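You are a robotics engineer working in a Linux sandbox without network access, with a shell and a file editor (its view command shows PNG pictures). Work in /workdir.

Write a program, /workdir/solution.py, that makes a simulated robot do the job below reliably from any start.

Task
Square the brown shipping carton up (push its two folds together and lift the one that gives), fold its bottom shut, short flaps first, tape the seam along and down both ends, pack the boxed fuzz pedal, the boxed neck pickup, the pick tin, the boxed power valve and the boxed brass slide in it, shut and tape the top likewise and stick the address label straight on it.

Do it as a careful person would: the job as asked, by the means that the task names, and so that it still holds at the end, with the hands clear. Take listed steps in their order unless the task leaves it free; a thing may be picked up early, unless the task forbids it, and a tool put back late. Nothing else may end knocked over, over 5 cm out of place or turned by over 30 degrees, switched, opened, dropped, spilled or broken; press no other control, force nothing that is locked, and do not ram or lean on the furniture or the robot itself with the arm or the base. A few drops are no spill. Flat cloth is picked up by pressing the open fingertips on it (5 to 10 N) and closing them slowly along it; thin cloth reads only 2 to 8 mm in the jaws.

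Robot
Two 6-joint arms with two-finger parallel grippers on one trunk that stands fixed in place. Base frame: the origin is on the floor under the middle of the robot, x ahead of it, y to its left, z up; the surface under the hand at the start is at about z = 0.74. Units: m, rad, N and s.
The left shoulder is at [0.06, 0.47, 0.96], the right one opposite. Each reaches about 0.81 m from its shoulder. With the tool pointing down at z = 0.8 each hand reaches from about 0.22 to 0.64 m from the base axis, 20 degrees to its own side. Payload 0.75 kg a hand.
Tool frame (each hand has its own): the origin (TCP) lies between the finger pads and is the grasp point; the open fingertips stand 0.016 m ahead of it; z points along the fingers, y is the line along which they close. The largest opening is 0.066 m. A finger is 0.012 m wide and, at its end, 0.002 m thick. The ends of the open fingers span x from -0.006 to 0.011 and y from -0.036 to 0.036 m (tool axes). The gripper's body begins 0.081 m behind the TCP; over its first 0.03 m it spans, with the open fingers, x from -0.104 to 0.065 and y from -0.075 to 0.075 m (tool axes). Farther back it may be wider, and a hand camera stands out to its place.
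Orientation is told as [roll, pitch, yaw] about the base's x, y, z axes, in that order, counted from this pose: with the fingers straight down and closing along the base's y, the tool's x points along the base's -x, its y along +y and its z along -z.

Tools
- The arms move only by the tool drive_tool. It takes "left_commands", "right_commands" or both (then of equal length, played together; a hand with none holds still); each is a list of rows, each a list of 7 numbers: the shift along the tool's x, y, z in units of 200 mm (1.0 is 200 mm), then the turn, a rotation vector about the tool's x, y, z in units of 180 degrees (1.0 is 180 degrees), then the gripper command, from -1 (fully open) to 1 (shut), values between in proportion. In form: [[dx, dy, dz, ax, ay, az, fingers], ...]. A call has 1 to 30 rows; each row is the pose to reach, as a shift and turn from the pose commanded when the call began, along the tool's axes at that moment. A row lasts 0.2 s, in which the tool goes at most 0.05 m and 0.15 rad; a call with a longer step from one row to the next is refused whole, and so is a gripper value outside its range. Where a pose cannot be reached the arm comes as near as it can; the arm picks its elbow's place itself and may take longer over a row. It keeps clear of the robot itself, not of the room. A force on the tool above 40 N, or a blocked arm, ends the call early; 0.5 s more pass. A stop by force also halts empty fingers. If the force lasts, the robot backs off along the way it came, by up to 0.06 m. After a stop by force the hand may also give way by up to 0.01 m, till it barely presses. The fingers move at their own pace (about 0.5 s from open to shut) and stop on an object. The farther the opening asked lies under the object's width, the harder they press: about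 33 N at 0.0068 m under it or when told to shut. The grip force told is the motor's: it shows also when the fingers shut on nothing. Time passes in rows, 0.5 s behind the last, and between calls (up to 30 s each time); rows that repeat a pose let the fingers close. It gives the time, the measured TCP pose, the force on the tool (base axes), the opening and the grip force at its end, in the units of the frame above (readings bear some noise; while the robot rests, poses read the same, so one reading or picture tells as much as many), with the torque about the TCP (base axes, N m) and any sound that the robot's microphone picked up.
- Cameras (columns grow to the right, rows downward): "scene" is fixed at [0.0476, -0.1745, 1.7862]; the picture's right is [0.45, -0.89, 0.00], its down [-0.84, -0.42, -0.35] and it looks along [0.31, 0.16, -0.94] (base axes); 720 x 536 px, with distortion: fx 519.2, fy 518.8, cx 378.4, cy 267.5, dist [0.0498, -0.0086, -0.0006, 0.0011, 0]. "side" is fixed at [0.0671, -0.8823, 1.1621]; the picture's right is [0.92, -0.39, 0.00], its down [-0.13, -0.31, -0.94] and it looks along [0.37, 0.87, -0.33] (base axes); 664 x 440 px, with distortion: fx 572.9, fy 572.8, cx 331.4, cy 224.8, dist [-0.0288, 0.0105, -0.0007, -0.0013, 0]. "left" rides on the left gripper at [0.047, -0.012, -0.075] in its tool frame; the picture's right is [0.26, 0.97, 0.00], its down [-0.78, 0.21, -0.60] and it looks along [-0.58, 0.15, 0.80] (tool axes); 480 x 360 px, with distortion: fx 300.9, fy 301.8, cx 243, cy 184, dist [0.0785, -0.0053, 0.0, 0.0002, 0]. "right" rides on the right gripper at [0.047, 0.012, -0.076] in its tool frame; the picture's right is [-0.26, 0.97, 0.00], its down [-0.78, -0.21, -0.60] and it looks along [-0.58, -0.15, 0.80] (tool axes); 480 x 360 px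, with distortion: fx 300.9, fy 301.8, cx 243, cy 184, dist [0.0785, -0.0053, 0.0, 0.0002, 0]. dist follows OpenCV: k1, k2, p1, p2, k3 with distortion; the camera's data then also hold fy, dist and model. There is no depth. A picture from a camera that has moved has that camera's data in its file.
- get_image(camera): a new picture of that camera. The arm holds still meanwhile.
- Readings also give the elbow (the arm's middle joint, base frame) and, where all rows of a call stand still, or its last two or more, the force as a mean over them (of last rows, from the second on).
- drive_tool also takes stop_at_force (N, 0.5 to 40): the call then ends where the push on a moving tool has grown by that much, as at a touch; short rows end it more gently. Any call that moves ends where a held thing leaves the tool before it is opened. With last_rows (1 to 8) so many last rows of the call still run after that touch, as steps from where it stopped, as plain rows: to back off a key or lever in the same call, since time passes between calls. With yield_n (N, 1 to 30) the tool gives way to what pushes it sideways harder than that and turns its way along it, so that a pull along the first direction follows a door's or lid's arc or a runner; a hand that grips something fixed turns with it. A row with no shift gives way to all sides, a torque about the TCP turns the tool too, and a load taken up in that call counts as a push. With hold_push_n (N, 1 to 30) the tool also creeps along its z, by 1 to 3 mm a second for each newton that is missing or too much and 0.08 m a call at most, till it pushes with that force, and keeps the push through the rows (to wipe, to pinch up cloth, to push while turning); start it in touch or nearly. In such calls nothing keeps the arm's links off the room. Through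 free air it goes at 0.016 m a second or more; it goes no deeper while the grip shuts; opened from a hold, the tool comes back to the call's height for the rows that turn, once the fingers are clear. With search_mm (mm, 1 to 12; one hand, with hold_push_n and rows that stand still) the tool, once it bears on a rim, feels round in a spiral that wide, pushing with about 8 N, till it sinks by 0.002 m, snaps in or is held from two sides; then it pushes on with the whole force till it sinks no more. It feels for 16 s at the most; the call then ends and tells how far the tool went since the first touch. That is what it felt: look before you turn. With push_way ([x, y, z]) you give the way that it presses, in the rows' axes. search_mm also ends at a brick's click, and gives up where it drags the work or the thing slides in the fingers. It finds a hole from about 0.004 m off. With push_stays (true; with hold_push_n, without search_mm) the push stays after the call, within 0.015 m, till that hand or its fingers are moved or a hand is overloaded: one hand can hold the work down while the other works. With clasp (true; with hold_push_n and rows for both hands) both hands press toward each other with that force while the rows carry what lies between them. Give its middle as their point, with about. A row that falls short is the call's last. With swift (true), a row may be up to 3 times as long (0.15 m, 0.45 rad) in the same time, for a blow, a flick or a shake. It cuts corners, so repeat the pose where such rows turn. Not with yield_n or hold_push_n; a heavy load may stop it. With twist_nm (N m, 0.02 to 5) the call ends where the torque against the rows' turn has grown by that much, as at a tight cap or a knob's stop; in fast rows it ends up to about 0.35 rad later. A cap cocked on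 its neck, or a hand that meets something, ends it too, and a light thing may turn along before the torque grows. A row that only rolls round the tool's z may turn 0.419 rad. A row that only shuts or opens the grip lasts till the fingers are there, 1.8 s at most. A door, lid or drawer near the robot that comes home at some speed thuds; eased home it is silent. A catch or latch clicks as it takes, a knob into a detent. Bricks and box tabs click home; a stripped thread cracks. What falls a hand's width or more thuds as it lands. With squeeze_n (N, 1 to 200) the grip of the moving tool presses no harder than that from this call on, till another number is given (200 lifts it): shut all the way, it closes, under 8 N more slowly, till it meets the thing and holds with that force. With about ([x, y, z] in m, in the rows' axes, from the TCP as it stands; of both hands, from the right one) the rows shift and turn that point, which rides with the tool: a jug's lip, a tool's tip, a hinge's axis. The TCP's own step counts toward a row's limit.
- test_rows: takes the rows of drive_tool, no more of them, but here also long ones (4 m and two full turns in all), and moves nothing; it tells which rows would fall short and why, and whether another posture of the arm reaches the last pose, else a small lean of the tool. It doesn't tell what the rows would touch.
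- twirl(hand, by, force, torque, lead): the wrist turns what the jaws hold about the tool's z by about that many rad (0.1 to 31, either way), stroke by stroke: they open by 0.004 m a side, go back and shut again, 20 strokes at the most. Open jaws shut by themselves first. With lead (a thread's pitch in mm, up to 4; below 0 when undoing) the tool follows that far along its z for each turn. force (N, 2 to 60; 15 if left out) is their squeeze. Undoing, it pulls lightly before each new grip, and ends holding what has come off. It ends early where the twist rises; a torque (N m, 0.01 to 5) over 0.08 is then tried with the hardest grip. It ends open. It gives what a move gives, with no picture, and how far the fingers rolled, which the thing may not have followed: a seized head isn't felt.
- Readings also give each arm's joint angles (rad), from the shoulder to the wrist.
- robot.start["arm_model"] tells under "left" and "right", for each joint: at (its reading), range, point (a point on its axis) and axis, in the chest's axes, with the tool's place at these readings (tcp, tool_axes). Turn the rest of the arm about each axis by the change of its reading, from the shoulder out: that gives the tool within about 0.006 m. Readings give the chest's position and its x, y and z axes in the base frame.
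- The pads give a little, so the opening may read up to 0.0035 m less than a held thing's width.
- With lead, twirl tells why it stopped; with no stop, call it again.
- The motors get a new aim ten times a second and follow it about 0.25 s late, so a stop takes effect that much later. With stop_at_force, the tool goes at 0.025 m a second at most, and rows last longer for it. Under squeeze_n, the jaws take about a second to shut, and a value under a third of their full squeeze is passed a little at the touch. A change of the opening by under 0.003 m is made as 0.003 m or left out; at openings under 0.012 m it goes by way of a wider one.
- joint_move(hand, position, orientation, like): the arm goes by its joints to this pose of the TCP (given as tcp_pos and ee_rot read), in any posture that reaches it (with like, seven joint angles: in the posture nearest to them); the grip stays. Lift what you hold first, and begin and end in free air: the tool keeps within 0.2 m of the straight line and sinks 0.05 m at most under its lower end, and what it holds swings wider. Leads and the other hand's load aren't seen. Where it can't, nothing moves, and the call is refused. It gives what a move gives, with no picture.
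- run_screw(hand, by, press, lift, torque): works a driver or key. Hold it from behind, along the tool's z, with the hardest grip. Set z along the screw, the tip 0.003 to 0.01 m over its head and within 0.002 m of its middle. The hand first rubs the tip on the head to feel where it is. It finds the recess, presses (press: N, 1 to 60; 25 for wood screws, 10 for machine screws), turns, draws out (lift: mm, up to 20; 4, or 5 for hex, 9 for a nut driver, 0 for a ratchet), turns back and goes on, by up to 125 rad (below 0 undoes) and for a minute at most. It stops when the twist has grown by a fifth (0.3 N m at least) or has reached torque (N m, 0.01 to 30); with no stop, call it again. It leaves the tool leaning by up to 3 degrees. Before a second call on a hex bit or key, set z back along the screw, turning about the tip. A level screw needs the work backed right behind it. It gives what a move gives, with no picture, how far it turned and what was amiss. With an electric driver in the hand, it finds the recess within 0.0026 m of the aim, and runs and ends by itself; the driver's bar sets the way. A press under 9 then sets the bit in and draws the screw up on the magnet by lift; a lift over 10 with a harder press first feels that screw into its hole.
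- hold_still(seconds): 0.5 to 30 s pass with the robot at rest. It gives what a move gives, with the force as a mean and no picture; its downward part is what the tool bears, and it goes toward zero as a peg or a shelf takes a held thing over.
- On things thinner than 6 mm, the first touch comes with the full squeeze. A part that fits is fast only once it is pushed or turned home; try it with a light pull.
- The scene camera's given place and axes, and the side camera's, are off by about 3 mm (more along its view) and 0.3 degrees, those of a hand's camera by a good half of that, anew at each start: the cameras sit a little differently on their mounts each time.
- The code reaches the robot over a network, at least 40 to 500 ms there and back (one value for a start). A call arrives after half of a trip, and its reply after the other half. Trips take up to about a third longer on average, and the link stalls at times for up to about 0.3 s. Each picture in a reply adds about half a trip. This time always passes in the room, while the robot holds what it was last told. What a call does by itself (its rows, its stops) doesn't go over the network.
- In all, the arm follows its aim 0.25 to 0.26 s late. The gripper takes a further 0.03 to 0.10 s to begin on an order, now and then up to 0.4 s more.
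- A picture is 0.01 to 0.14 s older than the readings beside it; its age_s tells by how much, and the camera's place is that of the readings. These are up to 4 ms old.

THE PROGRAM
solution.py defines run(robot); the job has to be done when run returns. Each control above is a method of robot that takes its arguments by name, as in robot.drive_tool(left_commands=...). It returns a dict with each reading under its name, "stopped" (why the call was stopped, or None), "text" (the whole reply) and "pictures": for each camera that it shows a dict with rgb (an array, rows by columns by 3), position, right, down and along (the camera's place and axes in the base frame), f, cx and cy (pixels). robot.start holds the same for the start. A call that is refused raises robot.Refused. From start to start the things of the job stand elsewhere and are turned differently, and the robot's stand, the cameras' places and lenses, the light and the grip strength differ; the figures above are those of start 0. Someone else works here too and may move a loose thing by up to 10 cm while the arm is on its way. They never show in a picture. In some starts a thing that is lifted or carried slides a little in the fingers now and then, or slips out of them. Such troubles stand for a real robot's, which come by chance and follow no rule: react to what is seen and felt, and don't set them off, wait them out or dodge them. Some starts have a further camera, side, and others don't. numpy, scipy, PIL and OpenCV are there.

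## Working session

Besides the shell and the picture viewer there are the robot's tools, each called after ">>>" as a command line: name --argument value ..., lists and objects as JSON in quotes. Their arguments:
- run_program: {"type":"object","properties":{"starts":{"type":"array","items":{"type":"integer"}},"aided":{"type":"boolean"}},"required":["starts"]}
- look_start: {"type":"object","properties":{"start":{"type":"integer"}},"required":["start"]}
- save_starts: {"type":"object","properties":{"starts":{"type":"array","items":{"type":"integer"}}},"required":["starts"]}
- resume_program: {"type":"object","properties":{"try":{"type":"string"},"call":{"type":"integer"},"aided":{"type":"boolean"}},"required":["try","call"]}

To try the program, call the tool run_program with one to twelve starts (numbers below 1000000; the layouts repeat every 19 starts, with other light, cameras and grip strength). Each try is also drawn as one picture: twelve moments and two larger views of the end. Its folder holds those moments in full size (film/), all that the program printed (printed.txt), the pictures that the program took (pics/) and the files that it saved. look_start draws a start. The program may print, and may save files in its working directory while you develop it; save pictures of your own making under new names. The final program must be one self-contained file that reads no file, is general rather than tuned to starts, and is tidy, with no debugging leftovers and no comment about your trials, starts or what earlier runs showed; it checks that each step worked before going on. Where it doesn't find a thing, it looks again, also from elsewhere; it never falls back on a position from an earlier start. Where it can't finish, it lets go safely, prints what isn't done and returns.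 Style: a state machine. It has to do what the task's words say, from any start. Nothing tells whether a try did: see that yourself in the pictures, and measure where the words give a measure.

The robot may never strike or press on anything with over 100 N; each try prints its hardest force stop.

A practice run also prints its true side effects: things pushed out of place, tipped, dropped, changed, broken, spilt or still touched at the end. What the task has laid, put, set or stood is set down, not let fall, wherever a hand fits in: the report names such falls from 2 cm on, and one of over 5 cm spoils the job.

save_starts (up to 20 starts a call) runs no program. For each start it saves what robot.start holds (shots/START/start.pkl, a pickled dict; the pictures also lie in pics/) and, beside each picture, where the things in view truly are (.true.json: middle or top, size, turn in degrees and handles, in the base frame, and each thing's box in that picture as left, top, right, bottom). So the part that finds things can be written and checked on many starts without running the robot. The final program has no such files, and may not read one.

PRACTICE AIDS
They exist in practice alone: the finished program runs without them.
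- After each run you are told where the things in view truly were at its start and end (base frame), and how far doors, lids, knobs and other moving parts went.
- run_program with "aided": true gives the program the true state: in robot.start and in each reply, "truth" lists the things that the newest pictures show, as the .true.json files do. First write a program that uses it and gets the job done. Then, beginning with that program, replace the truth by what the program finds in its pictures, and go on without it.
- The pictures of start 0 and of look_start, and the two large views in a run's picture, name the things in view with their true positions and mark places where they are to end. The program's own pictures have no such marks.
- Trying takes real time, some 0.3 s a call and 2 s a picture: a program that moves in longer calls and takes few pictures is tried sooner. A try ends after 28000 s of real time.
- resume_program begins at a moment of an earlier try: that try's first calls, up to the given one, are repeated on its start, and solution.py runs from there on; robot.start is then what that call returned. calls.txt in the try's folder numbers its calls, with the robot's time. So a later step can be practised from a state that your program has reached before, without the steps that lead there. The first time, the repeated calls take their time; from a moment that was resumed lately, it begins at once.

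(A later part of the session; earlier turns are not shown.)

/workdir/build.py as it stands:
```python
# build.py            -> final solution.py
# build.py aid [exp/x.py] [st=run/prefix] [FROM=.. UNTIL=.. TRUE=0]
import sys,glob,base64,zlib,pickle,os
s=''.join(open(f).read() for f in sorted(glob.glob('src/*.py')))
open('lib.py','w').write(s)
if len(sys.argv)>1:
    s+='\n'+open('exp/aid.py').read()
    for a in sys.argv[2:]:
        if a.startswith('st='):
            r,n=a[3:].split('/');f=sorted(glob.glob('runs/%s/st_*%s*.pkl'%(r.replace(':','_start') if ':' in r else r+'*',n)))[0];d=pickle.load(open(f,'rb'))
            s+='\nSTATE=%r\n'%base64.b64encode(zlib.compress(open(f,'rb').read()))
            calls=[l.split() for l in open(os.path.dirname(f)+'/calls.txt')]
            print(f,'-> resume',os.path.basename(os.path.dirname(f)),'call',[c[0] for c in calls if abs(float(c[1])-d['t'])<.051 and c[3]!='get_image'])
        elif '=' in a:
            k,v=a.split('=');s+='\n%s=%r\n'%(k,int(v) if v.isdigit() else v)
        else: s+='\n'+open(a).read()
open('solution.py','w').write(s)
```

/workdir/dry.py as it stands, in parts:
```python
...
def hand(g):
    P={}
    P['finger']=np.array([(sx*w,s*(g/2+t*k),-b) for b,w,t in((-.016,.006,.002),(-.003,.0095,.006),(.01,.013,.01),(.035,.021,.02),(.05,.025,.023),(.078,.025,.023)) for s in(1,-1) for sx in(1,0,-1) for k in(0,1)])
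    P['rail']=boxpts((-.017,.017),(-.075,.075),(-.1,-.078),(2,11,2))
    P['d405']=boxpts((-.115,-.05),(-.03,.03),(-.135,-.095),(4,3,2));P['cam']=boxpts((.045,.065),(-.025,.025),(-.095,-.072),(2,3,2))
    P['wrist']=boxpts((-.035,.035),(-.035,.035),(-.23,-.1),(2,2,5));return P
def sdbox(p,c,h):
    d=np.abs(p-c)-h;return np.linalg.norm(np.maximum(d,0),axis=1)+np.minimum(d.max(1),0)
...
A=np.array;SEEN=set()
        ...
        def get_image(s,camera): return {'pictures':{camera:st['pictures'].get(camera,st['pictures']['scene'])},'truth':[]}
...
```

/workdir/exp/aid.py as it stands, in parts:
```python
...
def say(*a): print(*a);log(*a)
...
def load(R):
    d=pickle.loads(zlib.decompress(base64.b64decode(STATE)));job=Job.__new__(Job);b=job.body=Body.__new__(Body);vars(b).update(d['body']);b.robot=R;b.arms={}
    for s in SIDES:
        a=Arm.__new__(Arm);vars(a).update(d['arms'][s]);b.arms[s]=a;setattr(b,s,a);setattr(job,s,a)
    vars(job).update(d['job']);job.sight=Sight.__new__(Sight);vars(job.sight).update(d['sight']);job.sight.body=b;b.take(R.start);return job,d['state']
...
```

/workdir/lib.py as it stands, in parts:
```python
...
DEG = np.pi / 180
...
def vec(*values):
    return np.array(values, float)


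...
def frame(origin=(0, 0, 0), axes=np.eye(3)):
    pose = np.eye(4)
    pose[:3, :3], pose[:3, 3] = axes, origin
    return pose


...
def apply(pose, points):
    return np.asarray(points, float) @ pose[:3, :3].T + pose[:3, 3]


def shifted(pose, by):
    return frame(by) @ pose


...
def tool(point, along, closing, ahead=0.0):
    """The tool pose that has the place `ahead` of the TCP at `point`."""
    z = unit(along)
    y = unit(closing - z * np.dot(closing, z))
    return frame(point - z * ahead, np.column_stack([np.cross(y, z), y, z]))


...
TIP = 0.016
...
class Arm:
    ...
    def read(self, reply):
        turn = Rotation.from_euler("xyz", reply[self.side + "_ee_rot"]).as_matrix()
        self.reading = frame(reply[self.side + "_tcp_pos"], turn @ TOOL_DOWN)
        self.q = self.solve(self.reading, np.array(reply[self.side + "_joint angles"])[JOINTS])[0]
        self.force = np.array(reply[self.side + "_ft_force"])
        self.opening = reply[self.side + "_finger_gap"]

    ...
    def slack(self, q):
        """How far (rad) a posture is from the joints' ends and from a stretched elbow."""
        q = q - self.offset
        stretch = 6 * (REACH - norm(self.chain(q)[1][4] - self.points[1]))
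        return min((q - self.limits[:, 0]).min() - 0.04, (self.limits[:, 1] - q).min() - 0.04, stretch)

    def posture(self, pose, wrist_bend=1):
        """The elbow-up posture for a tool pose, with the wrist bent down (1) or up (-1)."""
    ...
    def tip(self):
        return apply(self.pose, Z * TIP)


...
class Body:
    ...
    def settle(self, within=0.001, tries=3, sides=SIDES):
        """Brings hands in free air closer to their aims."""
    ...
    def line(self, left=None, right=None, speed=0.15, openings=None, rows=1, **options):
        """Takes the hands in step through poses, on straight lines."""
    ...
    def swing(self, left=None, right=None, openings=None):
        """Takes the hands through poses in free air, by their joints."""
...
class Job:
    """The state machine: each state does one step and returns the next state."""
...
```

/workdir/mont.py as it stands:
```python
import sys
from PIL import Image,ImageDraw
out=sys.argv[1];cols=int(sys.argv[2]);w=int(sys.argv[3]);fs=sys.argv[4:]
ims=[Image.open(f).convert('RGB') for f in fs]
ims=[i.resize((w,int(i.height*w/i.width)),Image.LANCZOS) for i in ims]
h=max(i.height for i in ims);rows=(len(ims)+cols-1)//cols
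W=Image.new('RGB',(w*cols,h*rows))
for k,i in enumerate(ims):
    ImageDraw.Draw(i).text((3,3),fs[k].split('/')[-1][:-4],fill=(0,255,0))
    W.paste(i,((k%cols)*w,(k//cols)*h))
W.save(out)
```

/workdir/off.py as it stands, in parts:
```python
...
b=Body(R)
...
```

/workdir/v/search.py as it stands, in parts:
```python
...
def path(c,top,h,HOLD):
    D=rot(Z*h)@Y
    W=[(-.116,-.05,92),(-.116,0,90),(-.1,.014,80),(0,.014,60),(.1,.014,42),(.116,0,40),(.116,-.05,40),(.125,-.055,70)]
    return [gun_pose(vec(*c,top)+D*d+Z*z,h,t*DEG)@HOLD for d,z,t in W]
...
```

View /workdir/runs/064_start6/film.png

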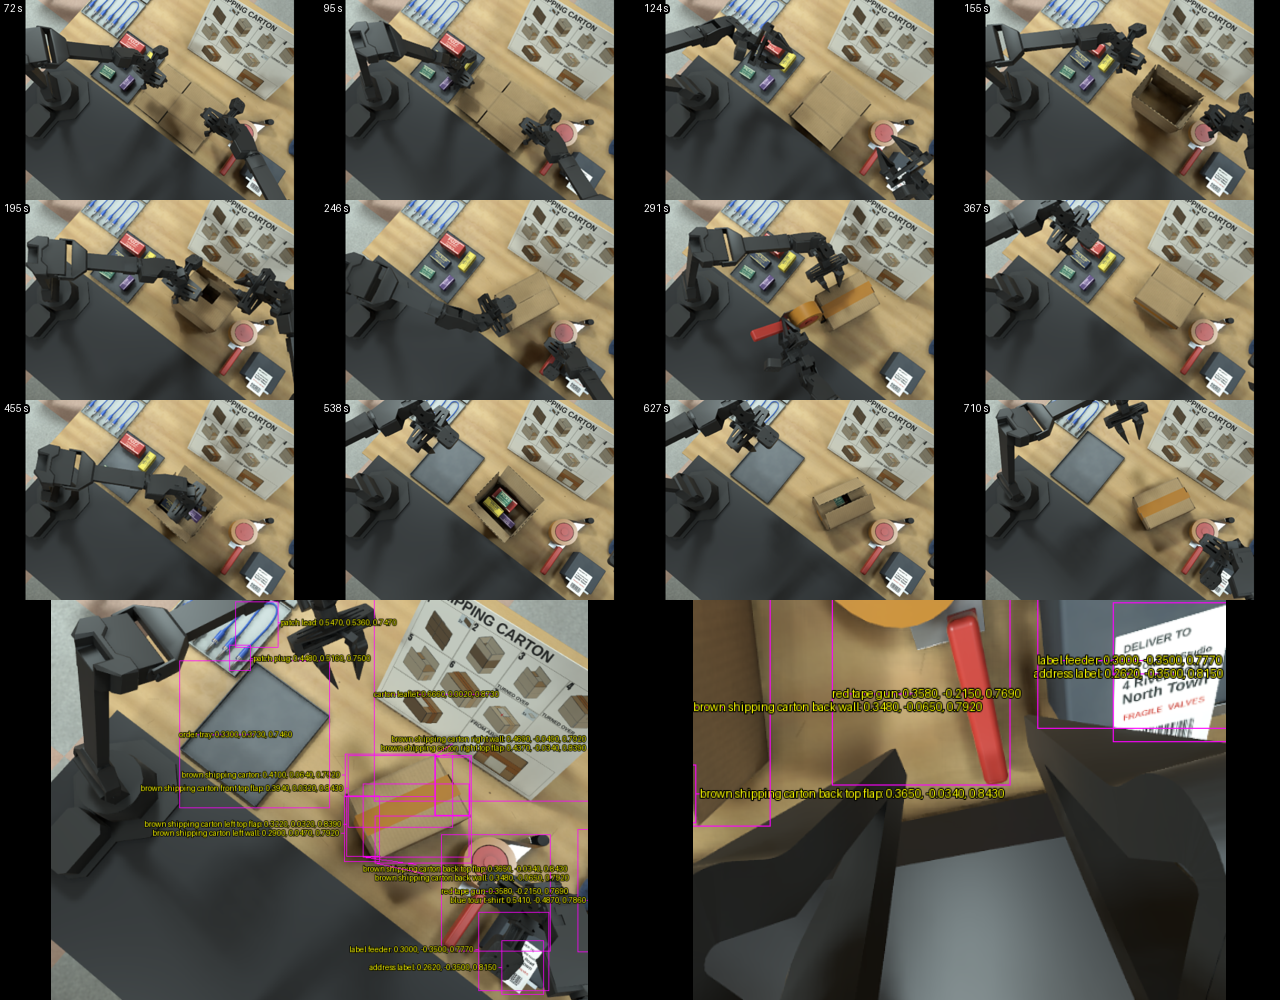

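```bash
cd /workdir && cat dry.py && cat off.py && python3 - <<'E'
import pickle
L=pickle.load(open('layouts.pkl','rb'))
print(type(L)); 
for k in (L if isinstance(L,dict) else range(len(L))): print(k, str(L[k])[:160])
E
```

```text
# dry.py [starts...] : run solution.py (aid build) against an ideal kinematic robot and report clearances
import pickle,sys,io,contextlib,traceback,os,collections
import numpy as np
from scipy.spatial.transform import Rotation
os.environ['DRY']='1';src=open('solution.py').read().replace('trail = rubbing *','trail = 0 *');LAY=pickle.load(open('layouts.pkl','rb'));os.chdir('v')
LIM=float(os.environ.get('LIM',.006))
def boxpts(x,y,z,n=(3,3,2)): return np.array(np.meshgrid(*[np.linspace(*r,k) for r,k in zip((x,y,z),n)])).reshape(3,-1).T
def hand(g):
    P={}
    P['finger']=np.array([(sx*w,s*(g/2+t*k),-b) for b,w,t in((-.016,.006,.002),(-.003,.0095,.006),(.01,.013,.01),(.035,.021,.02),(.05,.025,.023),(.078,.025,.023)) for s in(1,-1) for sx in(1,0,-1) for k in(0,1)])
    P['rail']=boxpts((-.017,.017),(-.075,.075),(-.1,-.078),(2,11,2))
    P['d405']=boxpts((-.115,-.05),(-.03,.03),(-.135,-.095),(4,3,2));P['cam']=boxpts((.045,.065),(-.025,.025),(-.095,-.072),(2,3,2))
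    P['wrist']=boxpts((-.035,.035),(-.035,.035),(-.23,-.1),(2,2,5));return P
def sdbox(p,c,h):
    d=np.abs(p-c)-h;return np.linalg.norm(np.maximum(d,0),axis=1)+np.minimum(d.max(1),0)
def sdcyl(p,c,r,h):
    d=np.c_[np.linalg.norm(p[:,:2]-c[:2],axis=1)-r,np.abs(p[:,2]-c[2])-h];return np.linalg.norm(np.maximum(d,0),axis=1)+np.minimum(d.max(1),0)
A=np.array;SEEN=set()
def one(start):
    ns={};exec(compile(src,'solution.py','exec'),ns);F=ns['flat_frame'];ap=ns['apply'];inv=ns['inv'];DEG=ns['DEG']
    st=pickle.load(open('../shots/%s/start.pkl'%start,'rb'));L=LAY[int(start)]
    T=A(L['order tray']['centre'][:2]) if 'order tray' in L else A(L['address label']['centre'][:2])+(.068,.722)
    g=L.get('red tape gun');G=F(*g['centre'][:2],.769,g['yaw']*DEG) if g else F(T[0]+.01,T[1]-.57,.769,4*DEG)
    goods={n:F(T[0]+x,T[1]+y,.744+ns['GOODS'][n][2],w*DEG) for n,x,y,w in(('pedal',.085,.035,-88),('pickup',.002,.04,-93),('tin',-.08,.05,-85),('valve',.065,-.063,1),('slide',-.065,-.052,-4))}
    card=F(T[0]+.275,T[1]-.26,.74,9.5*DEG)@ns['frame'](axes=ns['rot'](A([0,12*DEG,0])))
    gunpts=np.r_[[(.038+.054*np.cos(a),.011+.054*np.sin(a),z) for a in np.arange(0,6.28,.4) for z in(-.028,.028)],[(.1415+.011*np.cos(a),-.049+.011*np.sin(a),z) for a in np.arange(0,6.28,.8) for z in(-.026,.026)],boxpts((-.153,-.025),(-.029,-.007),(-.012,.012),(5,2,2))]
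    def gunsd(p):
        p=ap(inv(G),p);return np.minimum.reduce([sdcyl(p,A([.038,.011,0]),.054,.029),sdcyl(p,A([.1415,-.049,0]),.012,.028),sdbox(p,A([-.089,-.018,0]),A([.064,.011,.012])),sdbox(p,A([.06,-.025,0]),A([.075,.02,.029]))])
    obst={'table':lambda p:sdbox(p,A([T[0]+.31,0,.64]),A([.5,2,.1])),'platform':lambda p:sdbox(p,A([-.12,0,.745]),A([.3,.8,.1])),'tray':lambda p:sdbox(p,A([*T,.746]),A([.135,.11,.006])),
          'feeder':lambda p:sdbox(p,A([T[0]-.03,T[1]-.722,.777]),A([.059,.06,.0375])),'card':lambda p:sdbox(ap(inv(card),p),A([.01,0,.2]),A([.01,.22,.2]))}
    worst={}
    class Dry:
        long_flaps=(0,0)
        def __init__(s,b): pass
        def tray(s,*a): return F(*T,.74,0)
        def flat(s,guess):
            c=L.get('brown shipping carton');return guess if guess is not None else F(*c['centre'][:2],.74,(c['yaw']+90)*DEG)@ns['frame']((0,-.07,0)) if c else F(T[0],T[1]-.33,.74,.2)
        def lying(s,guess): return guess,(79 if f.state=='stand_up' else 90)*DEG
        def standing(s,guess): s.long_flaps=(-40,-40) if f.state=='fold' and f.job.end=='top' else(0,0);return guess
        def gun(s,*a): return G
        def good(s,n,*a): return goods[n]
        def label(s,*a): return F(T[0]-.068,T[1]-.722,.815,0)
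    ns['TrueSight']=Dry;ns['calibrate']=lambda b,v:{'left':999,'right':999,'scene':999};ns['TRUE']=1;ns['STIFFNESS']*=1000
    class Fake:
        Refused=ValueError
        def __init__(s):
            s.arms={k:ns['Arm'](st,k) for k in ns['SIDES']};s.t=0;s.g={k:.066 for k in s.arms};s.calls=0;s.state=''
            if ns.get('STATE'):
                import zlib,base64;d=pickle.loads(zlib.decompress(base64.b64decode(ns['STATE'])))['arms']
                for k,a in s.arms.items(): a.q=d[k]['q'];s.g[k]=d[k]['opening'];a.offset=d[k]['offset']
            s.start={**st,**s.reply()}
        def reply(s):
            r={'stopped':None,'time_s':round(s.t,1),'text':'','heard':'rip snap'}
            for k,a in s.arms.items():
                P=a.forward(a.q);r[k+'_tcp_pos']=P[:3,3];r[k+'_ee_rot']=Rotation.from_matrix(P[:3,:3]@np.diag([-1.,1,-1])).as_euler('xyz')
                r[k+'_joint angles']=np.insert(a.q,2,0);r[k+'_ft_force']=np.zeros(3);r[k+'_finger_gap']=s.g[k];r[k+'_grasp_force']=0;r[k+'_ft_torque']=np.zeros(3)
            return r
        def note(s,key,d):
            fr=[x for x in traceback.extract_stack() if x.filename=='solution.py' and x.name not in('f','play','line','both','swing','settle','fingers','move','roll','lay')][-1]
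            key=(s.state+('T' if s.job.end=='top' else ''),)+key
            if d<worst.get(key,(9,))[0]: worst[key]=(d,fr.lineno)
        def check(s):
            job=s.job;H={k:{n:ap(a.forward(a.q+a.offset),p) for n,p in hand(s.g[k]).items()} for k,a in s.arms.items()};O=dict(obst)
            held=job.right.weight>3
            if held: H['right']['gun']=ap(s.arms['right'].forward(s.arms['right'].q+s.arms['right'].offset)@inv(ns['GUN_GRIP']),gunpts)
            else: O['gun']=gunsd
            for n in job.to_pack: O[n]=lambda p,n=n:sdbox(ap(inv(goods[n]),p),A([0,0,-ns['GOODS'][n][2]/2]),A(ns['GOODS'][n])/2)
            if job.carton is not None and job.carton[2,3]>.8 and s.state in('fold','tape','turn_to_tape','turn_back','label'):
                C=job.carton;O['carton']=lambda p:sdbox(ap(inv(C),p),A([0,0,-.1]),A([.074,.104,.1]))
            for k in H:
                for n,p in H[k].items():
                    for o,sd in O.items():
                        if n=='finger' and(o in('table','carton') or o=='gun' and s.state=='tape' or s.state=='pack' and o in('tray',job.to_pack[0])) or n=='gun' and o=='table': continue
                        d=sd(p).min()
                        if d<LIM-.004*(o=='carton')-.005*(o=='carton' and n=='gun')-.004*(o=='tray' and n=='finger'): s.note((k[0],n,o),d)
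            a,b=(np.vstack(list(H[k].values())) for k in H)
            if np.linalg.norm(a.mean(0)-b.mean(0))<.4:
                d=np.linalg.norm(a[:,None]-b[None],axis=2).min()
                if d<LIM+.012: s.note(('hands',),d-.012)
        def drive_tool(s,left_commands=None,right_commands=None,**o):
            s.calls+=1;P={k:a.forward(a.q) for k,a in s.arms.items()};rows={k:r for k,r in(('left',left_commands),('right',right_commands)) if r};n=len(list(rows.values())[0])
            for i in range(n):
                for k in rows:
                    a=s.arms[k];r=rows[k][i];q,e=a.solve(P[k]@ns['frame'](A(r[:3])*.2,ns['rot'](A(r[3:6])*np.pi)),a.q);j=abs(q-a.q).max();a.q=q;s.g[k]=(1-r[6])*.033
                    if s.state=='pack' and k=='left' and r[6]==1: s.g[k]=ns['GOODS'][s.job.to_pack[0]][1]
                    if k=='right' and s.state=='tape' and r[6]==1: s.g[k]=.022
                    if abs(q[4])<.3 and not any(x.name=='swing' for x in traceback.extract_stack()): s.note((k[0],'q4'),abs(q[4])/DEG/1e3)
                    sl=a.slack(q+a.offset)
                    if sl<.02 and s.state!='survey': s.note((k[0],'slack',str((q/DEG).round().astype(int)[2:]) if 0 else ''),sl)
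                s.check()
            s.t+=n*.2+.7;return s.reply()
        def get_image(s,camera): return {'pictures':{camera:st['pictures'].get(camera,st['pictures']['scene'])},'truth':[]}
        def test_rows(s,**k): return {'text':''}
        def hold_still(s,seconds): return s.reply()
    f=Fake()
    try:
        with contextlib.redirect_stdout(io.StringIO()): ns['run'](f)
        print('start',start,T,'dry ok: %.0f s, %d calls'%(f.t,f.calls))
    except Exception:
        print('start',start,T,f.state,''.join([l for l in traceback.format_exc().splitlines(True) if '^^' not in l and '~~' not in l][-7:]),{k:(a.q*57.3).round() for k,a in f.arms.items()})
    by=collections.defaultdict(list)
    for k,(d,l) in worst.items(): by[k[0]].append('%s %.0f@%d'%('-'.join(k[1:]),d*1e3,l));SEEN.add(l)
    for k,v in by.items(): print('   ',k,'; '.join(v))
for s in sys.argv[1:] or['11']: one(s)
if os.environ.get('SRC','1')=='1':
    for l in sorted(SEEN): print(l,src.split('\n')[l-1].strip()[:90])
# offline kinematics helpers
import pickle
from lib import *
np.set_printoptions(precision=2,suppress=True,linewidth=200)
st=pickle.load(open('shots/11/start.pkl','rb'))
class R: start=st
b=Body(R)
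def walk(side,poses,q=None,n=12,verbose=True):
    a=b.arms[side]; q=a.posture(poses[0]) if q is None else q; worst=9;out=[]
    for A,B in zip(poses,poses[1:]):
        jump=0;mq4=9
        for t in np.linspace(0,1,n+1)[1:]:
            q2,e=a.solve(blend(A,B,t),q);jump=max(jump,np.abs(q2-q).max());q=q2;worst=min(worst,a.slack(q) if e<1e-3 else -9);mq4=min(mq4,abs(q[4]))
        if verbose: print('  ',side,(q/DEG).round(0),'slack %.2f jump %.0f minq4 %.0f'%(a.slack(q),jump/DEG,mq4/DEG),'wrist',a.chain(q)[1][4].round(3))
    return q,worst
<class 'dict'>
0 {'brown shipping carton': {'name': 'brown shipping carton', 'centre': [0.329, 0.079, 0.742], 'size': [0.2, 0.101, 0.004], 'yaw': -97.0, 'tilt': 0, 'foot_top_z':
1 {'brown shipping carton': {'name': 'brown shipping carton', 'centre': [0.375, 0.021, 0.742], 'size': [0.2, 0.101, 0.004], 'yaw': -65.0, 'tilt': 0, 'foot_top_z':
2 {'brown shipping carton': {'name': 'brown shipping carton', 'centre': [0.337, -0.022, 0.742], 'size': [0.2, 0.101, 0.004], 'yaw': -77.0, 'tilt': 0, 'foot_top_z'
3 {'boxed fuzz pedal': {'name': 'boxed fuzz pedal', 'centre': [0.515, 0.357, 0.768], 'size': [0.105, 0.054, 0.048], 'yaw': -88.0, 'tilt': 0, 'foot_top_z': [0.744,
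4 {'brown shipping carton': {'name': 'brown shipping carton', 'centre': [0.488, 0.078, 0.742], 'size': [0.2, 0.101, 0.004], 'yaw': -85.0, 'tilt': 0, 'foot_top_z':
5 {'brown shipping carton': {'name': 'brown shipping carton', 'centre': [0.344, 0.115, 0.742], 'size': [0.2, 0.101, 0.004], 'yaw': -74.0, 'tilt': 0, 'foot_top_z':
6 {'brown shipping carton': {'name': 'brown shipping carton', 'centre': [0.343, 0.119, 0.742], 'size': [0.2, 0.101, 0.004], 'yaw': -116.0, 'tilt': 0, 'foot_top_z'
7 {'brown shipping carton': {'name': 'brown shipping carton', 'centre': [0.429, 0.022, 0.742], 'size': [0.2, 0.101, 0.004], 'yaw': -90.0, 'tilt': 0, 'foot_top_z':
8 {'brown shipping carton': {'name': 'brown shipping carton', 'centre': [0.403, 0.162, 0.742], 'size': [0.2, 0.101, 0.004], 'yaw': -70.0, 'tilt': 0, 'foot_top_z':
9 {'brown shipping carton': {'name': 'brown shipping carton', 'centre': [0.328, -0.01, 0.742], 'size': [0.2, 0.101, 0.004], 'yaw': -79.0, 'tilt': 0, 'foot_top_z':
10 {'brown shipping carton': {'name': 'brown shipping carton', 'centre': [0.418, 0.097, 0.742], 'size': [0.2, 0.101, 0.004], 'yaw': -91.0, 'tilt': 0, 'foot_top_z':
11 {'brown shipping carton': {'name': 'brown shipping carton', 'centre': [0.384, 0.023, 0.742], 'size': [0.2, 0.101, 0.004], 'yaw': -85.0, 'tilt': 0, 'foot_top_z':
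12 {'brown shipping carton': {'name': 'brown shipping carton', 'centre': [0.311, 0.008, 0.742], 'size': [0.2, 0.101, 0.004], 'yaw': -75.0, 'tilt': 0, 'foot_top_z':
13 {'brown shipping carton': {'name': 'brown shipping carton', 'centre': [0.441, -0.011, 0.742], 'size': [0.2, 0.101, 0.004], 'yaw': -88.0, 'tilt': 0, 'foot_top_z'
14 {'brown shipping carton': {'name': 'brown shipping carton', 'centre': [0.378, 0.071, 0.742], 'size': [0.2, 0.101, 0.004], 'yaw': -67.0, 'tilt': 0, 'foot_top_z':
15 {'boxed fuzz pedal': {'name': 'boxed fuzz pedal', 'centre': [0.415, 0.307, 0.768], 'size': [0.105, 0.054, 0.048], 'yaw': -88.0, 'tilt': 0, 'foot_top_z': [0.744,
16 {'brown shipping carton': {'name': 'brown shipping carton', 'centre': [0.267, 0.125, 0.742], 'size': [0.2, 0.101, 0.004], 'yaw': -73.0, 'tilt': 0, 'foot_top_z':
17 {'brown shipping carton': {'name': 'brown shipping carton', 'centre': [0.41, 0.18, 0.742], 'size': [0.2, 0.101, 0.004], 'yaw': -90.0, 'tilt': 0, 'foot_top_z': [
18 {'brown shipping carton': {'name': 'brown shipping carton', 'centre': [0.41, 0.18, 0.742], 'size': [0.2, 0.101, 0.004], 'yaw': -90.0, 'tilt': 0, 'foot_top_z': [
```

```bash
cd /workdir && cat > v/ls.py <<'E'
import sys;sys.path.insert(0,'.')
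from off import *
LAY=pickle.load(open('layouts.pkl','rb'))
for k,L in LAY.items():
    l=L.get('address label');t=L.get('order tray');print(k,l and (l['centre'],l['yaw'],l['size']),t and t['centre'][:2],t and t['yaw'])
print(b.right.limits/DEG)
src=open('dry.py').read();exec(src[src.index('def boxpts'):src.index('A=np.array')]);A=np.array
def pinch(end,head,pitch,flip,dy=0):
    al=vec(np.cos(head*DEG)*np.cos(pitch*DEG),np.sin(head*DEG)*np.cos(pitch*DEG),-np.sin(pitch*DEG))
    return tool(end+(0.015,dy,0),al,flip*Z,TIP)
a=b.right
for T in((.33,.22),(.33,.32),(.33,.42),(.38,.32),(.48,.32)):
    end=vec(T[0]-.113,T[1]-.722,.815);print(T)
    for head in(0,30,60,75,90,-60,-90):
        row=[]
        for pitch in(10,20,30,45,60,70):
            best=None
            for flip in(1,-1):
              for wb in(1,-1):
                P=pinch(end,head,pitch,flip,-.015*np.sin(head*DEG));q=a.posture(P,wb)
                if q is None: continue
                H=np.vstack([apply(P,p) for n,p in hand(.02).items() if n!='finger'])
                d=min(sdbox(H,A([T[0]+.31,0,.64]),A([.5,2,.1])).min(),sdbox(H,A([-.12,0,.745]),A([.3,.8,.1])).min(),sdbox(H,A([T[0]-.03,T[1]-.722,.777]),A([.059,.06,.0375])).min())
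                sc=min(a.slack(q)/10,d)
                if best is None or sc>best[0]: best=(sc,a.slack(q),d,flip,wb)
            row.append('%5.2f %3.0f %+d%+d'%(best[1],best[2]*1e3,*best[3:]) if best and best[0]>0 else ' '*14)
        print('  %3d'%head,' | '.join(row))
E
python3 build.py; python3 v/ls.py
```

```text
0 ([0.262, -0.4, 0.815], -90.0, [0.06, 0.09, 0.0]) [0.33, 0.322] -90.0
1 ([0.362, -0.45, 0.815], -90.0, [0.06, 0.09, 0.0]) [0.43, 0.272] -90.0
2 ([0.312, -0.5, 0.815], -90.0, [0.06, 0.09, 0.0]) [0.38, 0.222] -90.0
3 ([0.362, -0.4, 0.815], -90.0, [0.06, 0.09, 0.0]) None None
4 ([0.412, -0.4, 0.815], -90.0, [0.06, 0.09, 0.0]) [0.48, 0.322] -90.0
5 ([0.262, -0.35, 0.815], -90.0, [0.06, 0.09, 0.0]) None None
6 ([0.262, -0.35, 0.815], -90.0, [0.06, 0.09, 0.0]) None None
7 ([0.362, -0.45, 0.815], -90.0, [0.06, 0.09, 0.0]) [0.43, 0.272] -90.0
8 ([0.362, -0.3, 0.815], -90.0, [0.06, 0.09, 0.0]) [0.43, 0.422] -90.0
9 ([0.262, -0.45, 0.815], -90.0, [0.06, 0.09, 0.0]) [0.33, 0.272] -90.0
10 ([0.362, -0.35, 0.815], -90.0, [0.06, 0.09, 0.0]) [0.43, 0.372] -90.0
11 ([0.362, -0.45, 0.815], -90.0, [0.06, 0.09, 0.0]) [0.43, 0.272] -90.0
12 ([0.262, -0.45, 0.815], -90.0, [0.06, 0.09, 0.0]) None None
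13 ([0.362, -0.5, 0.815], -90.0, [0.06, 0.09, 0.0]) [0.43, 0.222] -90.0
14 ([0.362, -0.4, 0.815], -90.0, [0.06, 0.09, 0.0]) [0.43, 0.322] -90.0
15 ([0.262, -0.45, 0.815], -90.0, [0.06, 0.09, 0.0]) [0.33, 0.272] -90.0
16 ([0.262, -0.35, 0.815], -90.0, [0.06, 0.09, 0.0]) None None
17 ([0.362, -0.3, 0.815], -90.0, [0.06, 0.09, 0.0]) [0.43, 0.422] -90.0
18 ([0.362, -0.3, 0.815], -90.0, [0.06, 0.09, 0.0]) [0.43, 0.422] -90.0
[[-175.  175.]
 [-104.   70.]
 [   2.  178.]
 [-175.  175.]
 [-105.  126.]
 [-175.  175.]]
(0.33, 0.22)
    0                |                |                |                |  0.00  14 +1+1 |  0.12  33 -1-1
   30                |                |                |                |  0.16  14 +1+1 |  0.21  33 +1+1
   60                |                |                |                |  0.36  14 +1+1 |  0.34  33 +1+1
   75                |                |                |  0.53   1 +1+1 |  0.45  15 +1+1 |  0.41  34 +1+1
   90                |                |                |  0.63  27 -1+1 |  0.53  38 -1+1 |  0.46  48 -1+1
  -60                |                |                |                |  0.21  14 +1+1 |  0.24  33 -1+1
  -90                |                |                |  0.47  27 +1+1 |  0.40  38 +1+1 |  0.37  44 -1+1
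(0.33, 0.32)
    0                |                |                |                |  0.07  14 -1-1 |  0.17  33 -1-1
   30                |                |                |                |  0.02  14 +1+1 |  0.14  33 -1-1
   60                |                |                |                |  0.17  14 +1+1 |  0.22  33 +1+1
   75                |                |                |  0.27   1 +1+1 |  0.26  15 +1+1 |  0.28  34 +1+1
   90                |                |                |  0.40  27 -1+1 |  0.35  38 -1+1 |  0.34  44 +1+1
  -60                |                |                |                |  0.45  14 +1+1 |  0.42  33 +1+1
  -90                |                |                |  0.73  27 +1+1 |  0.62  38 +1+1 |  0.54  48 +1+1
(0.33, 0.42)
    0                |                |                |                |  0.35  14 +1+1 |  0.41  33 +1-1
   30                |                |                |                |  0.19  14 +1+1 |  0.31  33 -1+1
   60                |                |                |                |  0.19  14 +1+1 |  0.31  33 -1+1
   75                |                |                |  0.17   1 +1+1 |  0.26  15 +1+1 |  0.34  34 +1+1
   90                |                |                |  0.31  27 -1+1 |  0.34  38 -1+1 |  0.40  44 +1+1
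  -60                |                |                |                |  0.77  14 +1+1 |  0.69  33 +1+1
  -90                |                |                |  0.71  27 +1+1 |  0.89  38 +1+1 |  0.82  48 +1+1
(0.38, 0.32)
    0                |                |                |                |  0.19  14 +1+1 |  0.31  33 -1-1
   30                |                |                |                |  0.18  14 +1+1 |  0.30  33 -1+1
   60                |                |  0.30   1 +1+1 |  0.28  20 -1+1 |  0.32  34 +1+1 |  0.38  48 +1+1
   75  0.49   4 +1+1 |  0.52  10 +1+1 |  0.47  12 +1+1 |  0.42  27 -1+1 |  0.42  51 -1+1 |  0.44  51 +1+1
   90  0.48  17 +1+1 |  0.62  37 +1+1 |  0.62  37 +1+1 |  0.56  40 +1+1 |  0.52  51 -1+1 |  0.51  58 +1+1
  -60                |                |  0.68   1 -1+1 |  0.61  20 +1+1 |  0.56  34 +1+1 |  0.55  48 -1+1
  -90  0.39  17 -1+1 |  0.52  37 -1+1 |  0.64  37 -1+1 |  0.82  40 -1+1 |  0.75  51 +1+1 |  0.68  64 +1+1
(0.48, 0.32)
    0                |  0.24  10 +1+1 |  0.25  41 -1-1 |  0.34  67 -1-1 |  0.50  86 -1+1 |  0.63  92 -1+1
   30                |  0.29  10 +1+1 |  0.29  45 +1+1 |  0.37  77 +1+1 |  0.52  91 +1+1 |  0.64  83 -1+1
   60  0.49  17 +1+1 |  0.62  37 +1+1 |  0.60  57 +1+1 |  0.61  70 +1+1 |  0.67  78 +1+1 |  0.73  83 +1+1
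   75  0.46  17 +1+1 |  0.59  37 +1+1 |  0.71  57 +1+1 |  0.76  65 +1+1 |  0.77  74 +1+1 |  0.80  81 +1+1
   90  0.41  17 +1+1 |  0.53  37 +1+1 |  0.64  56 +1+1 |  0.80  63 +1+1 |  0.88  72 +1+1 |  0.87  79 +1+1
  -60  0.43  17 +1+1 |  0.55  37 -1+1 |  0.67  57 -1+1 |  0.82  70 -1+1 |  0.85  78 -1+1 |  0.86  83 -1+1
  -90  0.29  17 +1+1 |  0.40  37 +1+1 |  0.51  56 -1+1 |  0.67  63 -1+1 |  0.81  72 -1+1 |  0.88  79 -1+1
```

```bash
cd /workdir && cat > exp/l1.py <<'E'
def lab(job,tag,cams=('side','right')):
    R=job.body.robot;R.T={}
    for c in cams: R.get_image(c)
    o=R.T.get('address label',{});say('  @',R.n,tag,{k:v for k,v in o.items() if k not in('name','box','bbox')},job.right.tip.round(3),job.right.opening)
def label(self):
    body,arm=self.body,self.right
    L=self.sight.label(None)@frame((-.045,0,0));p=62*DEG
    def hand(x,z,g,p=p):
        h=tool(vec(x,0,z),vec(np.cos(p),0,-np.sin(p)),Z,TIP);return L@shifted(h,h[:3,1]*g/2)
    g=.044;l=.016
    body.swing(right=[shifted(hand(-.008,0,g),Z*.12),shifted(hand(-.008,0,g),Z*.04)],openings=dict(right=g))
    body.settle(sides=['right'])
    body.line(right=hand(-.006,-l*np.sin(p),g),speed=.05,free=True);body.settle(sides=['right']);lab(self,'down')
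    body.line(right=hand(l*np.cos(p),-l*np.sin(p),g),speed=.03);lab(self,'under')
    body.line(right=[hand(l-.001,0.002,.025)],speed=.03,rows=5,openings=dict(right=[.025]));lab(self,'lifted')
    body.line(right=[hand(l-.001,0.004,0)],speed=.03,rows=5,openings=dict(right=[0]),squeeze_n=200);lab(self,'shut')
    body.line(right=[hand(l+.005,0.03,0)],speed=.04,holding=True);lab(self,'up3')
    body.line(right=[hand(l+.02,0.06,0)],speed=.04,holding=True);lab(self,'up6')
    body.line(right=[hand(l+.03,0.13,0)],speed=.06,holding=True);lab(self,'up13')
    body.line(right=[hand(l+.12,0.13,0,30*DEG)],speed=.1,holding=True);lab(self,'p30')
Job.label=label
E
python3 build.py aid exp/l1.py st=064:6/label; tail -2 runs/064_start6/calls.txt | cut -c1-100; python3 dry.py 6
```

```text
runs/064_start6/st_07103_label.pkl -> resume 064_start6 call ['461']
460 707.6 s drive_tool
461 710.3 s drive_tool
start 6 [0.33  0.372] label   File "solution.py", line 1128, in run
    try: state=state()
  File "solution.py", line 1145, in label
    body.swing(right=[shifted(hand(-.008,0,g),Z*.12),shifted(hand(-.008,0,g),Z*.04)],openings=dict(right=g))
  File "solution.py", line 345, in swing
    raise Trouble(f"the {side} hand cannot reach its goal")
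Trouble: the right hand cannot reach its goal
 {'left': array([14., 29., 72., 39., 90., 76.]), 'right': array([  44.,    1.,  109.,   -2.,   69., -139.])}
```

```bash
cd /workdir && cat > v/ls2.py <<'E'
import sys;sys.path.insert(0,'.')
from off import *
a=b.right
for T in((.33,.272),(.33,.322),(.33,.372),(.38,.222),(.43,.222),(.43,.32),(.48,.32)):
    end=vec(T[0]-.113,T[1]-.722,.815);print(T)
    for p in(60,66,72):
        row=[]
        for fl in(1,-1):
          for wb in(1,-1):
            s=[]
            for x,z in((.01,.0),(.015,.05),(.04,.12)):
                h=tool(end+(x,0,z),vec(np.cos(p*DEG),0,-np.sin(p*DEG)),fl*Z,TIP);q=a.posture(h,wb);s.append(-9 if q is None else a.slack(q))
            row.append('%+d%+d '%(fl,wb)+' '.join('%5.2f'%v for v in s))
        print('  ',p,' | '.join(row),(a.posture(tool(end+(.01,0,0),vec(np.cos(p*DEG),0,-np.sin(p*DEG)),Z,TIP))/DEG).round())
E
python3 v/ls2.py
```

```text
(0.33, 0.272)
   60 +1+1 -0.02  0.11  0.35 | +1-1 -0.02  0.11  0.02 | -1+1 -0.02  0.11  0.35 | -1-1 -0.02  0.11  0.02 [ 19. -34. 177. -50.  12. 155.]
   66 +1+1  0.05  0.17  0.42 | +1-1  0.05  0.03 -0.04 | -1+1  0.05  0.17  0.42 | -1-1  0.05  0.03 -0.03 [ 14. -31. 173. -21.  16. 123.]
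   72 +1+1  0.12  0.24  0.48 | +1-1  0.03 -0.04 -0.07 | -1+1  0.12  0.24  0.48 | -1-1  0.04 -0.04 -0.07 [ 11. -28. 169.  -9.  22. 109.]
(0.33, 0.322)
   60 +1+1  0.06  0.17  0.39 | +1-1  0.06  0.17  0.28 | -1+1  0.06  0.17  0.39 | -1-1  0.06  0.17  0.28 [  50.  -23.  172.  -66.   25. -160.]
   66 +1+1  0.02  0.23  0.46 | +1-1  0.12  0.23  0.15 | -1+1  0.12  0.23  0.46 | -1-1  0.02  0.23  0.15 [ 41. -24. 169. -45.  22. 172.]
   72 +1+1  0.18  0.29  0.52 | +1-1  0.18  0.13  0.05 | -1+1  0.18  0.29  0.52 | -1-1  0.18  0.14  0.05 [ 35. -22. 165. -26.  24. 147.]
(0.33, 0.372)
   60 +1+1  0.20 -0.08  0.24 | +1-1  0.20  0.28  0.40 | -1+1  0.20  0.28  0.47 | -1-1  0.20 -0.08  0.24 [  64.  -13.  165.  -64.   30. -149.]
   66 +1+1  0.03  0.10  0.42 | +1-1  0.24  0.33  0.25 | -1+1  0.24  0.33  0.53 | -1-1  0.03  0.10  0.26 [  57.  -14.  162.  -49.   27. -171.]
   72 +1+1  0.09  0.35  0.58 | +1-1  0.29  0.23  0.13 | -1+1  0.29  0.38  0.59 | -1-1  0.10  0.23  0.13 [ 50. -14. 159. -32.  27. 167.]
(0.38, 0.222)
   60 +1+1  0.13  0.23  0.46 | +1-1 -0.37  0.22  0.04 | -1+1 -0.36  0.23  0.46 | -1-1  0.13  0.22  0.04 [-15. -17. 168.  90.   8. -14.]
   66 +1+1  0.20  0.30  0.53 | +1-1  0.20  0.07 -0.02 | -1+1  0.20  0.30  0.53 | -1-1  0.20  0.06 -0.02 [-13. -17. 164.  30.  11.  49.]
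   72 +1+1  0.28  0.38  0.60 | +1-1  0.07 -0.02 -0.06 | -1+1  0.28  0.38  0.60 | -1-1  0.07 -0.02 -0.06 [-11. -15. 160.  11.  18.  68.]
(0.43, 0.222)
   60 +1+1  0.29  0.37  0.58 | +1-1 -0.47  0.20  0.02 | -1+1 -0.47  0.37  0.58 | -1-1  0.29  0.19  0.01 [-11.  -8. 159. 100.   5. -19.]
   66 +1+1  0.36  0.45  0.66 | +1-1  0.29  0.04 -0.04 | -1+1  0.36  0.45  0.66 | -1-1  0.28  0.03 -0.04 [-10.  -7. 155.  24.  10.  58.]
   72 +1+1  0.44  0.53  0.74 | +1-1  0.03 -0.04 -0.07 | -1+1  0.44  0.53  0.74 | -1-1  0.02 -0.04 -0.07 [ -9.  -6. 150.   9.  18.  74.]
(0.43, 0.32)
   60 +1+1  0.15  0.40  0.61 | +1-1  0.33  0.40  0.17 | -1+1  0.33  0.40  0.61 | -1-1  0.14  0.40  0.17 [  23.   -6.  157.  -86.   11. -164.]
   66 +1+1  0.40  0.48  0.69 | +1-1  0.40  0.20  0.06 | -1+1  0.40  0.48  0.69 | -1-1  0.40  0.20  0.06 [ 21.  -6. 153. -39.  13. 148.]
   72 +1+1  0.47  0.55  0.77 | +1-1  0.17  0.05 -0.01 | -1+1  0.47  0.55  0.77 | -1-1  0.18  0.05 -0.01 [ 19.  -4. 149. -17.  19. 124.]
(0.48, 0.32)
   60 +1+1 -0.15  0.55  0.75 | +1-1  0.49  0.38  0.12 | -1+1  0.49  0.55  0.75 | -1-1 -0.14  0.39  0.13 [ 18.   1. 148. -76.   9. 181.]
   66 +1+1  0.56  0.63  0.84 | +1-1  0.39  0.14  0.03 | -1+1  0.56  0.63  0.84 | -1-1  0.39  0.14  0.03 [ 17.   2. 144. -30.  13. 134.]
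   72 +1+1  0.64  0.71  0.92 | +1-1  0.10  0.02 -0.03 | -1+1  0.64  0.71  0.92 | -1-1  0.10  0.02 -0.03 [ 15.   3. 139. -13.  21. 116.]
```

```bash
cd /workdir && cat > exp/l1.py <<'E'
def lab(job,tag,cams=('side','right')):
    R=job.body.robot;R.T={}
    for c in cams: R.get_image(c)
    o=R.T.get('address label',{});say('  @',R.n,tag,{k:v for k,v in o.items() if k in('centre','size','yaw','tilt','foot_top_z')},job.right.tip.round(3),job.right.opening)
def label(self):
    body,arm=self.body,self.right
    L=self.sight.label(None)@frame((-.045,0,0));p=42*DEG;x=.011
    def hand(y,z,g,p=p,x=x):
        h=tool(vec(x,y,z),vec(-.08,np.cos(p),-np.sin(p)),Z,TIP);return L@shifted(h,h[:3,1]*g/2)
    g=.036;l=.016
    def lifted(a,g): return hand(.03-.06*np.cos(a*DEG)+l*np.cos(p),.06*np.sin(a*DEG)-l*np.sin(p),g)
    body.swing(right=[shifted(hand(-.04,0,g),Z*.12),shifted(hand(-.04,0,g),Z*.04)],openings=dict(right=g))
    body.settle(sides=['right'])
    body.line(right=hand(-.038,-l*np.sin(p),g),speed=.05,free=True);body.settle(sides=['right']);lab(self,'down')
    body.line(right=lifted(0,g),speed=.03);lab(self,'under')
    body.line(right=[lifted(8,.028),lifted(15,.02)],speed=.03,rows=5,openings=dict(right=[.028,.02]));lab(self,'lifted')
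    body.line(right=[lifted(20,0)],speed=.03,rows=5,openings=dict(right=[0]),squeeze_n=200);lab(self,'shut')
    body.line(right=[lifted(42,0)],speed=.04,holding=True);lab(self,'up3')
    body.line(right=[shifted(lifted(42,0),(0,0,.04))],speed=.04,holding=True);lab(self,'up7')
    body.line(right=[shifted(lifted(42,0),(0,0,.1))],speed=.06,holding=True);lab(self,'up13')
    body.line(right=[hand(0,0.13,0,12*DEG,.08)],speed=.1,holding=True);lab(self,'p12')
Job.label=label
E
python3 build.py aid exp/l1.py st=064:6/label; LIM=.015 python3 dry.py 6 9
```

```text
runs/064_start6/st_07103_label.pkl -> resume 064_start6 call ['461']
start 6 [0.33  0.372] dry ok: 21 s, 11 calls
    labelT r-finger-feeder -0@1149; r-cam-platform 13@1148
start 9 [0.33  0.272] dry ok: 21 s, 11 calls
    labelT r-finger-feeder -0@1149; r-cam-platform 13@1148
1148 body.line(right=hand(-.038,-l*np.sin(p),g),speed=.05,free=True);body.settle(sides=['right'
1149 body.line(right=lifted(0,g),speed=.03);lab(self,'under')
```

>>> resume_program --try "064_start6" --call 461 --aided true

```text
start 6: the program ran to its end; ended at 735 s after 32 calls; force stops 0; side effects: mo label is still touched; picture: runs/065_start6/film.png
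truly, at the start (base frame, m): brown shipping carton middle [0.343, 0.119, 0.742], turned -116.0 degrees; boxed fuzz pedal middle [0.415, 0.407, 0.768], turned -88.0 degrees; brown shipping carton inside top [0.303, 0.139, 0.813], turned -116.0 degrees; boxed neck pickup middle [0.332, 0.412, 0.759], turned -93.0 degrees; pick tin middle [0.25, 0.422, 0.754], turned -85.0 degrees; boxed power valve middle [0.395, 0.309, 0.762], turned 1.0 degrees; boxed brass slide middle [0.265, 0.32, 0.759], turned -4.0 degrees; address label middle [0.262, -0.35, 0.815], turned -90.0 degrees; brown shipping carton back wall middle [0.282, -0.006, 0.751], turned to 178.0 degrees (shut 90.0, open 0.0); brown shipping carton back bottom flap middle [0.204, 0.031, 0.751], turned to 0.0 degrees (shut 90.0, open 0.0); brown shipping carton back top flap middle [0.359, -0.044, 0.751], turned to 0.0 degrees (shut 90.0, open 0.0); brown shipping carton left wall middle [0.356, 0.146, 0.748], turned to 2.0 degrees (shut 90.0, open 0.0); brown shipping carton front bottom flap middle [0.265, 0.157, 0.742], turned to 0.0 degrees (shut 90.0, open 0.0); brown shipping carton left bottom flap middle [0.282, 0.182, 0.748], turned to 0.0 degrees (shut 90.0, open 0.0); brown shipping carton front top flap middle [0.42, 0.081, 0.742], turned to 0.0 degrees (shut 90.0, open 0.0); brown shipping carton left top flap middle [0.43, 0.11, 0.748], turned to 0.0 degrees (shut 90.0, open 0.0)
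truly, at the end (base frame, m): brown shipping carton middle [0.41, 0.064, 0.792], turned -28.0 degrees; boxed fuzz pedal middle [0.367, 0.03, 0.771], turned -22.0 degrees; boxed neck pickup middle [0.325, -0.018, 0.762], turned -30.0 degrees; pick tin middle [0.37, 0.024, 0.804], turned -22.0 degrees; boxed power valve middle [0.323, -0.023, 0.795], turned -26.0 degrees; boxed brass slide middle [0.412, -0.053, 0.762], turned 160.0 degrees; address label middle [0.333, -0.336, 0.936], turned -87.0 degrees; label feeder middle [0.3, -0.35, 0.777], turned -90.0 degrees; red tape gun middle [0.358, -0.215, 0.769], turned 0.0 degrees; brown shipping carton front top flap middle [0.394, 0.032, 0.843], turned to 90.3 degrees (shut 90.0, open 0.0); brown shipping carton left top flap middle [0.322, 0.032, 0.839], turned to 90.0 degrees (shut 90.0, open 0.0); brown shipping carton right top flap middle [0.437, -0.034, 0.839], turned to 90.0 degrees (shut 90.0, open 0.0); order tray middle [0.33, 0.373, 0.746], turned -90.0 degrees; brown shipping carton back top flap middle [0.365, -0.034, 0.843], turned to 90.3 degrees (shut 90.0, open 0.0); brown shipping carton front bottom flap middle [0.394, 0.032, 0.742], turned to 90.0 degrees (shut 90.0, open 0.0); brown shipping carton left wall middle [0.29, 0.047, 0.792], turned to 87.3 degrees (shut 90.0, open 0.0)
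truly, parts that move: brown shipping carton back wall turns from 90 (shut) to 0 (open) degrees: 178 at the start, 92.7 to 178 on the way, 92.7 at the end; brown shipping carton back bottom flap turns from 90 (shut) to 0 (open) degrees: 0 at the start, 0 to 90.1 on the way, 90 at the end; brown shipping carton back top flap turns from 90 (shut) to 0 (open) degrees: 0 at the start, -32.8 to 90.3 on the way, 90.3 at the end; brown shipping carton left wall turns from 90 (shut) to 0 (open) degrees: 2 at the start, 2 to 87.3 on the way, 87.3 at the end; brown shipping carton front bottom flap turns from 90 (shut) to 0 (open) degrees: 0 at the start, 0 to 90.2 on the way, 90 at the end; brown shipping carton left bottom flap turns from 90 (shut) to 0 (open) degrees: 0 at the start, 0 to 89.8 on the way, 89.7 at the end; brown shipping carton front top flap turns from 90 (shut) to 0 (open) degrees: 0 at the start, -36.1 to 90.3 on the way, 90.3 at the end; brown shipping carton left top flap turns from 90 (shut) to 0 (open) degrees: 0 at the start, 0 to 99 on the way, 90 at the end
== label 710.3
  @ 11 down {'centre': [0.262, -0.35, 0.815], 'size': [0.06, 0.09, 0.0], 'yaw': -90.0, 'tilt': 0, 'foot_top_z': [0.814, 0.816]} [ 0.227 -0.376  0.817] 0.0359
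  @ 14 under {'centre': [0.262, -0.35, 0.815], 'size': [0.06, 0.09, 0.0], 'yaw': -90.0, 'tilt': 0, 'foot_top_z': [0.814, 0.816]} [ 0.224 -0.358  0.817] 0.0361
  @ 17 lifted {'centre': [0.262, -0.35, 0.824], 'size': [0.06, 0.09, 0.0], 'yaw': -90.0, 'tilt': 0, 'foot_top_z': [0.815, 0.832]} [ 0.228 -0.359  0.827] 0.0196
  @ 20 shut {'centre': [0.264, -0.347, 0.826], 'size': [0.06, 0.09, 0.0], 'yaw': -85.0, 'tilt': 14, 'foot_top_z': [0.814, 0.837]} [ 0.228 -0.364  0.826] 0.0
  @ 23 up3 {'centre': [0.263, -0.34, 0.835], 'size': [0.06, 0.09, 0.0], 'yaw': -86.0, 'tilt': 41, 'foot_top_z': [0.815, 0.855]} [ 0.227 -0.353  0.844] 0.0
  @ 26 up7 {'centre': [0.262, -0.342, 0.872], 'size': [0.06, 0.09, 0.0], 'yaw': -86.0, 'tilt': 45, 'foot_top_z': [0.849, 0.895]} [ 0.226 -0.353  0.883] 0.0
  @ 29 up13 {'centre': [0.263, -0.343, 0.932], 'size': [0.06, 0.09, 0.0], 'yaw': -86.0, 'tilt': 45, 'foot_top_z': [0.908, 0.955]} [ 0.226 -0.353  0.943] 0.0
  @ 32 p12 {'centre': [0.333, -0.336, 0.936], 'size': [0.06, 0.09, 0.0], 'yaw': -87.0, 'tilt': 19, 'foot_top_z': [0.922, 0.949]} [ 0.296 -0.35   0.945] 0.0
```

```bash
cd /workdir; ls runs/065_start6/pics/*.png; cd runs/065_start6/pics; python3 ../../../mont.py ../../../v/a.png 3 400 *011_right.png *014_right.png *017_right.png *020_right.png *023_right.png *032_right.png
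```

```text
runs/065_start6/pics/517_scene.png
runs/065_start6/pics/518_right.png
runs/065_start6/pics/519_side.png
runs/065_start6/pics/526_side.png
runs/065_start6/pics/527_right.png
runs/065_start6/pics/529_side.png
runs/065_start6/pics/530_right.png
runs/065_start6/pics/532_side.png
runs/065_start6/pics/533_right.png
runs/065_start6/pics/535_side.png
runs/065_start6/pics/536_right.png
runs/065_start6/pics/538_side.png
runs/065_start6/pics/539_right.png
runs/065_start6/pics/541_side.png
runs/065_start6/pics/542_right.png
runs/065_start6/pics/544_side.png
runs/065_start6/pics/545_right.png
runs/065_start6/pics/547_side.png
runs/065_start6/pics/548_right.pngTraceback (most recent call last):
  File "/workdir/runs/065_start6/pics/../../../mont.py", line 4, in <module>
    ims=[Image.open(f).convert('RGB') for f in fs]
         ~~~~~~~~~~^^^
    fp = builtins.open(filename, "rb")
FileNotFoundError: [Errno 2] No such file or directory: '*011_right.png'
```

```bash
cd /workdir/runs/065_start6/pics; python3 ../../../mont.py ../../../v/a.png 3 400 527_right.png 530_right.png 533_right.png 536_right.png 539_right.png 548_right.png
```

```text
(no output)
```

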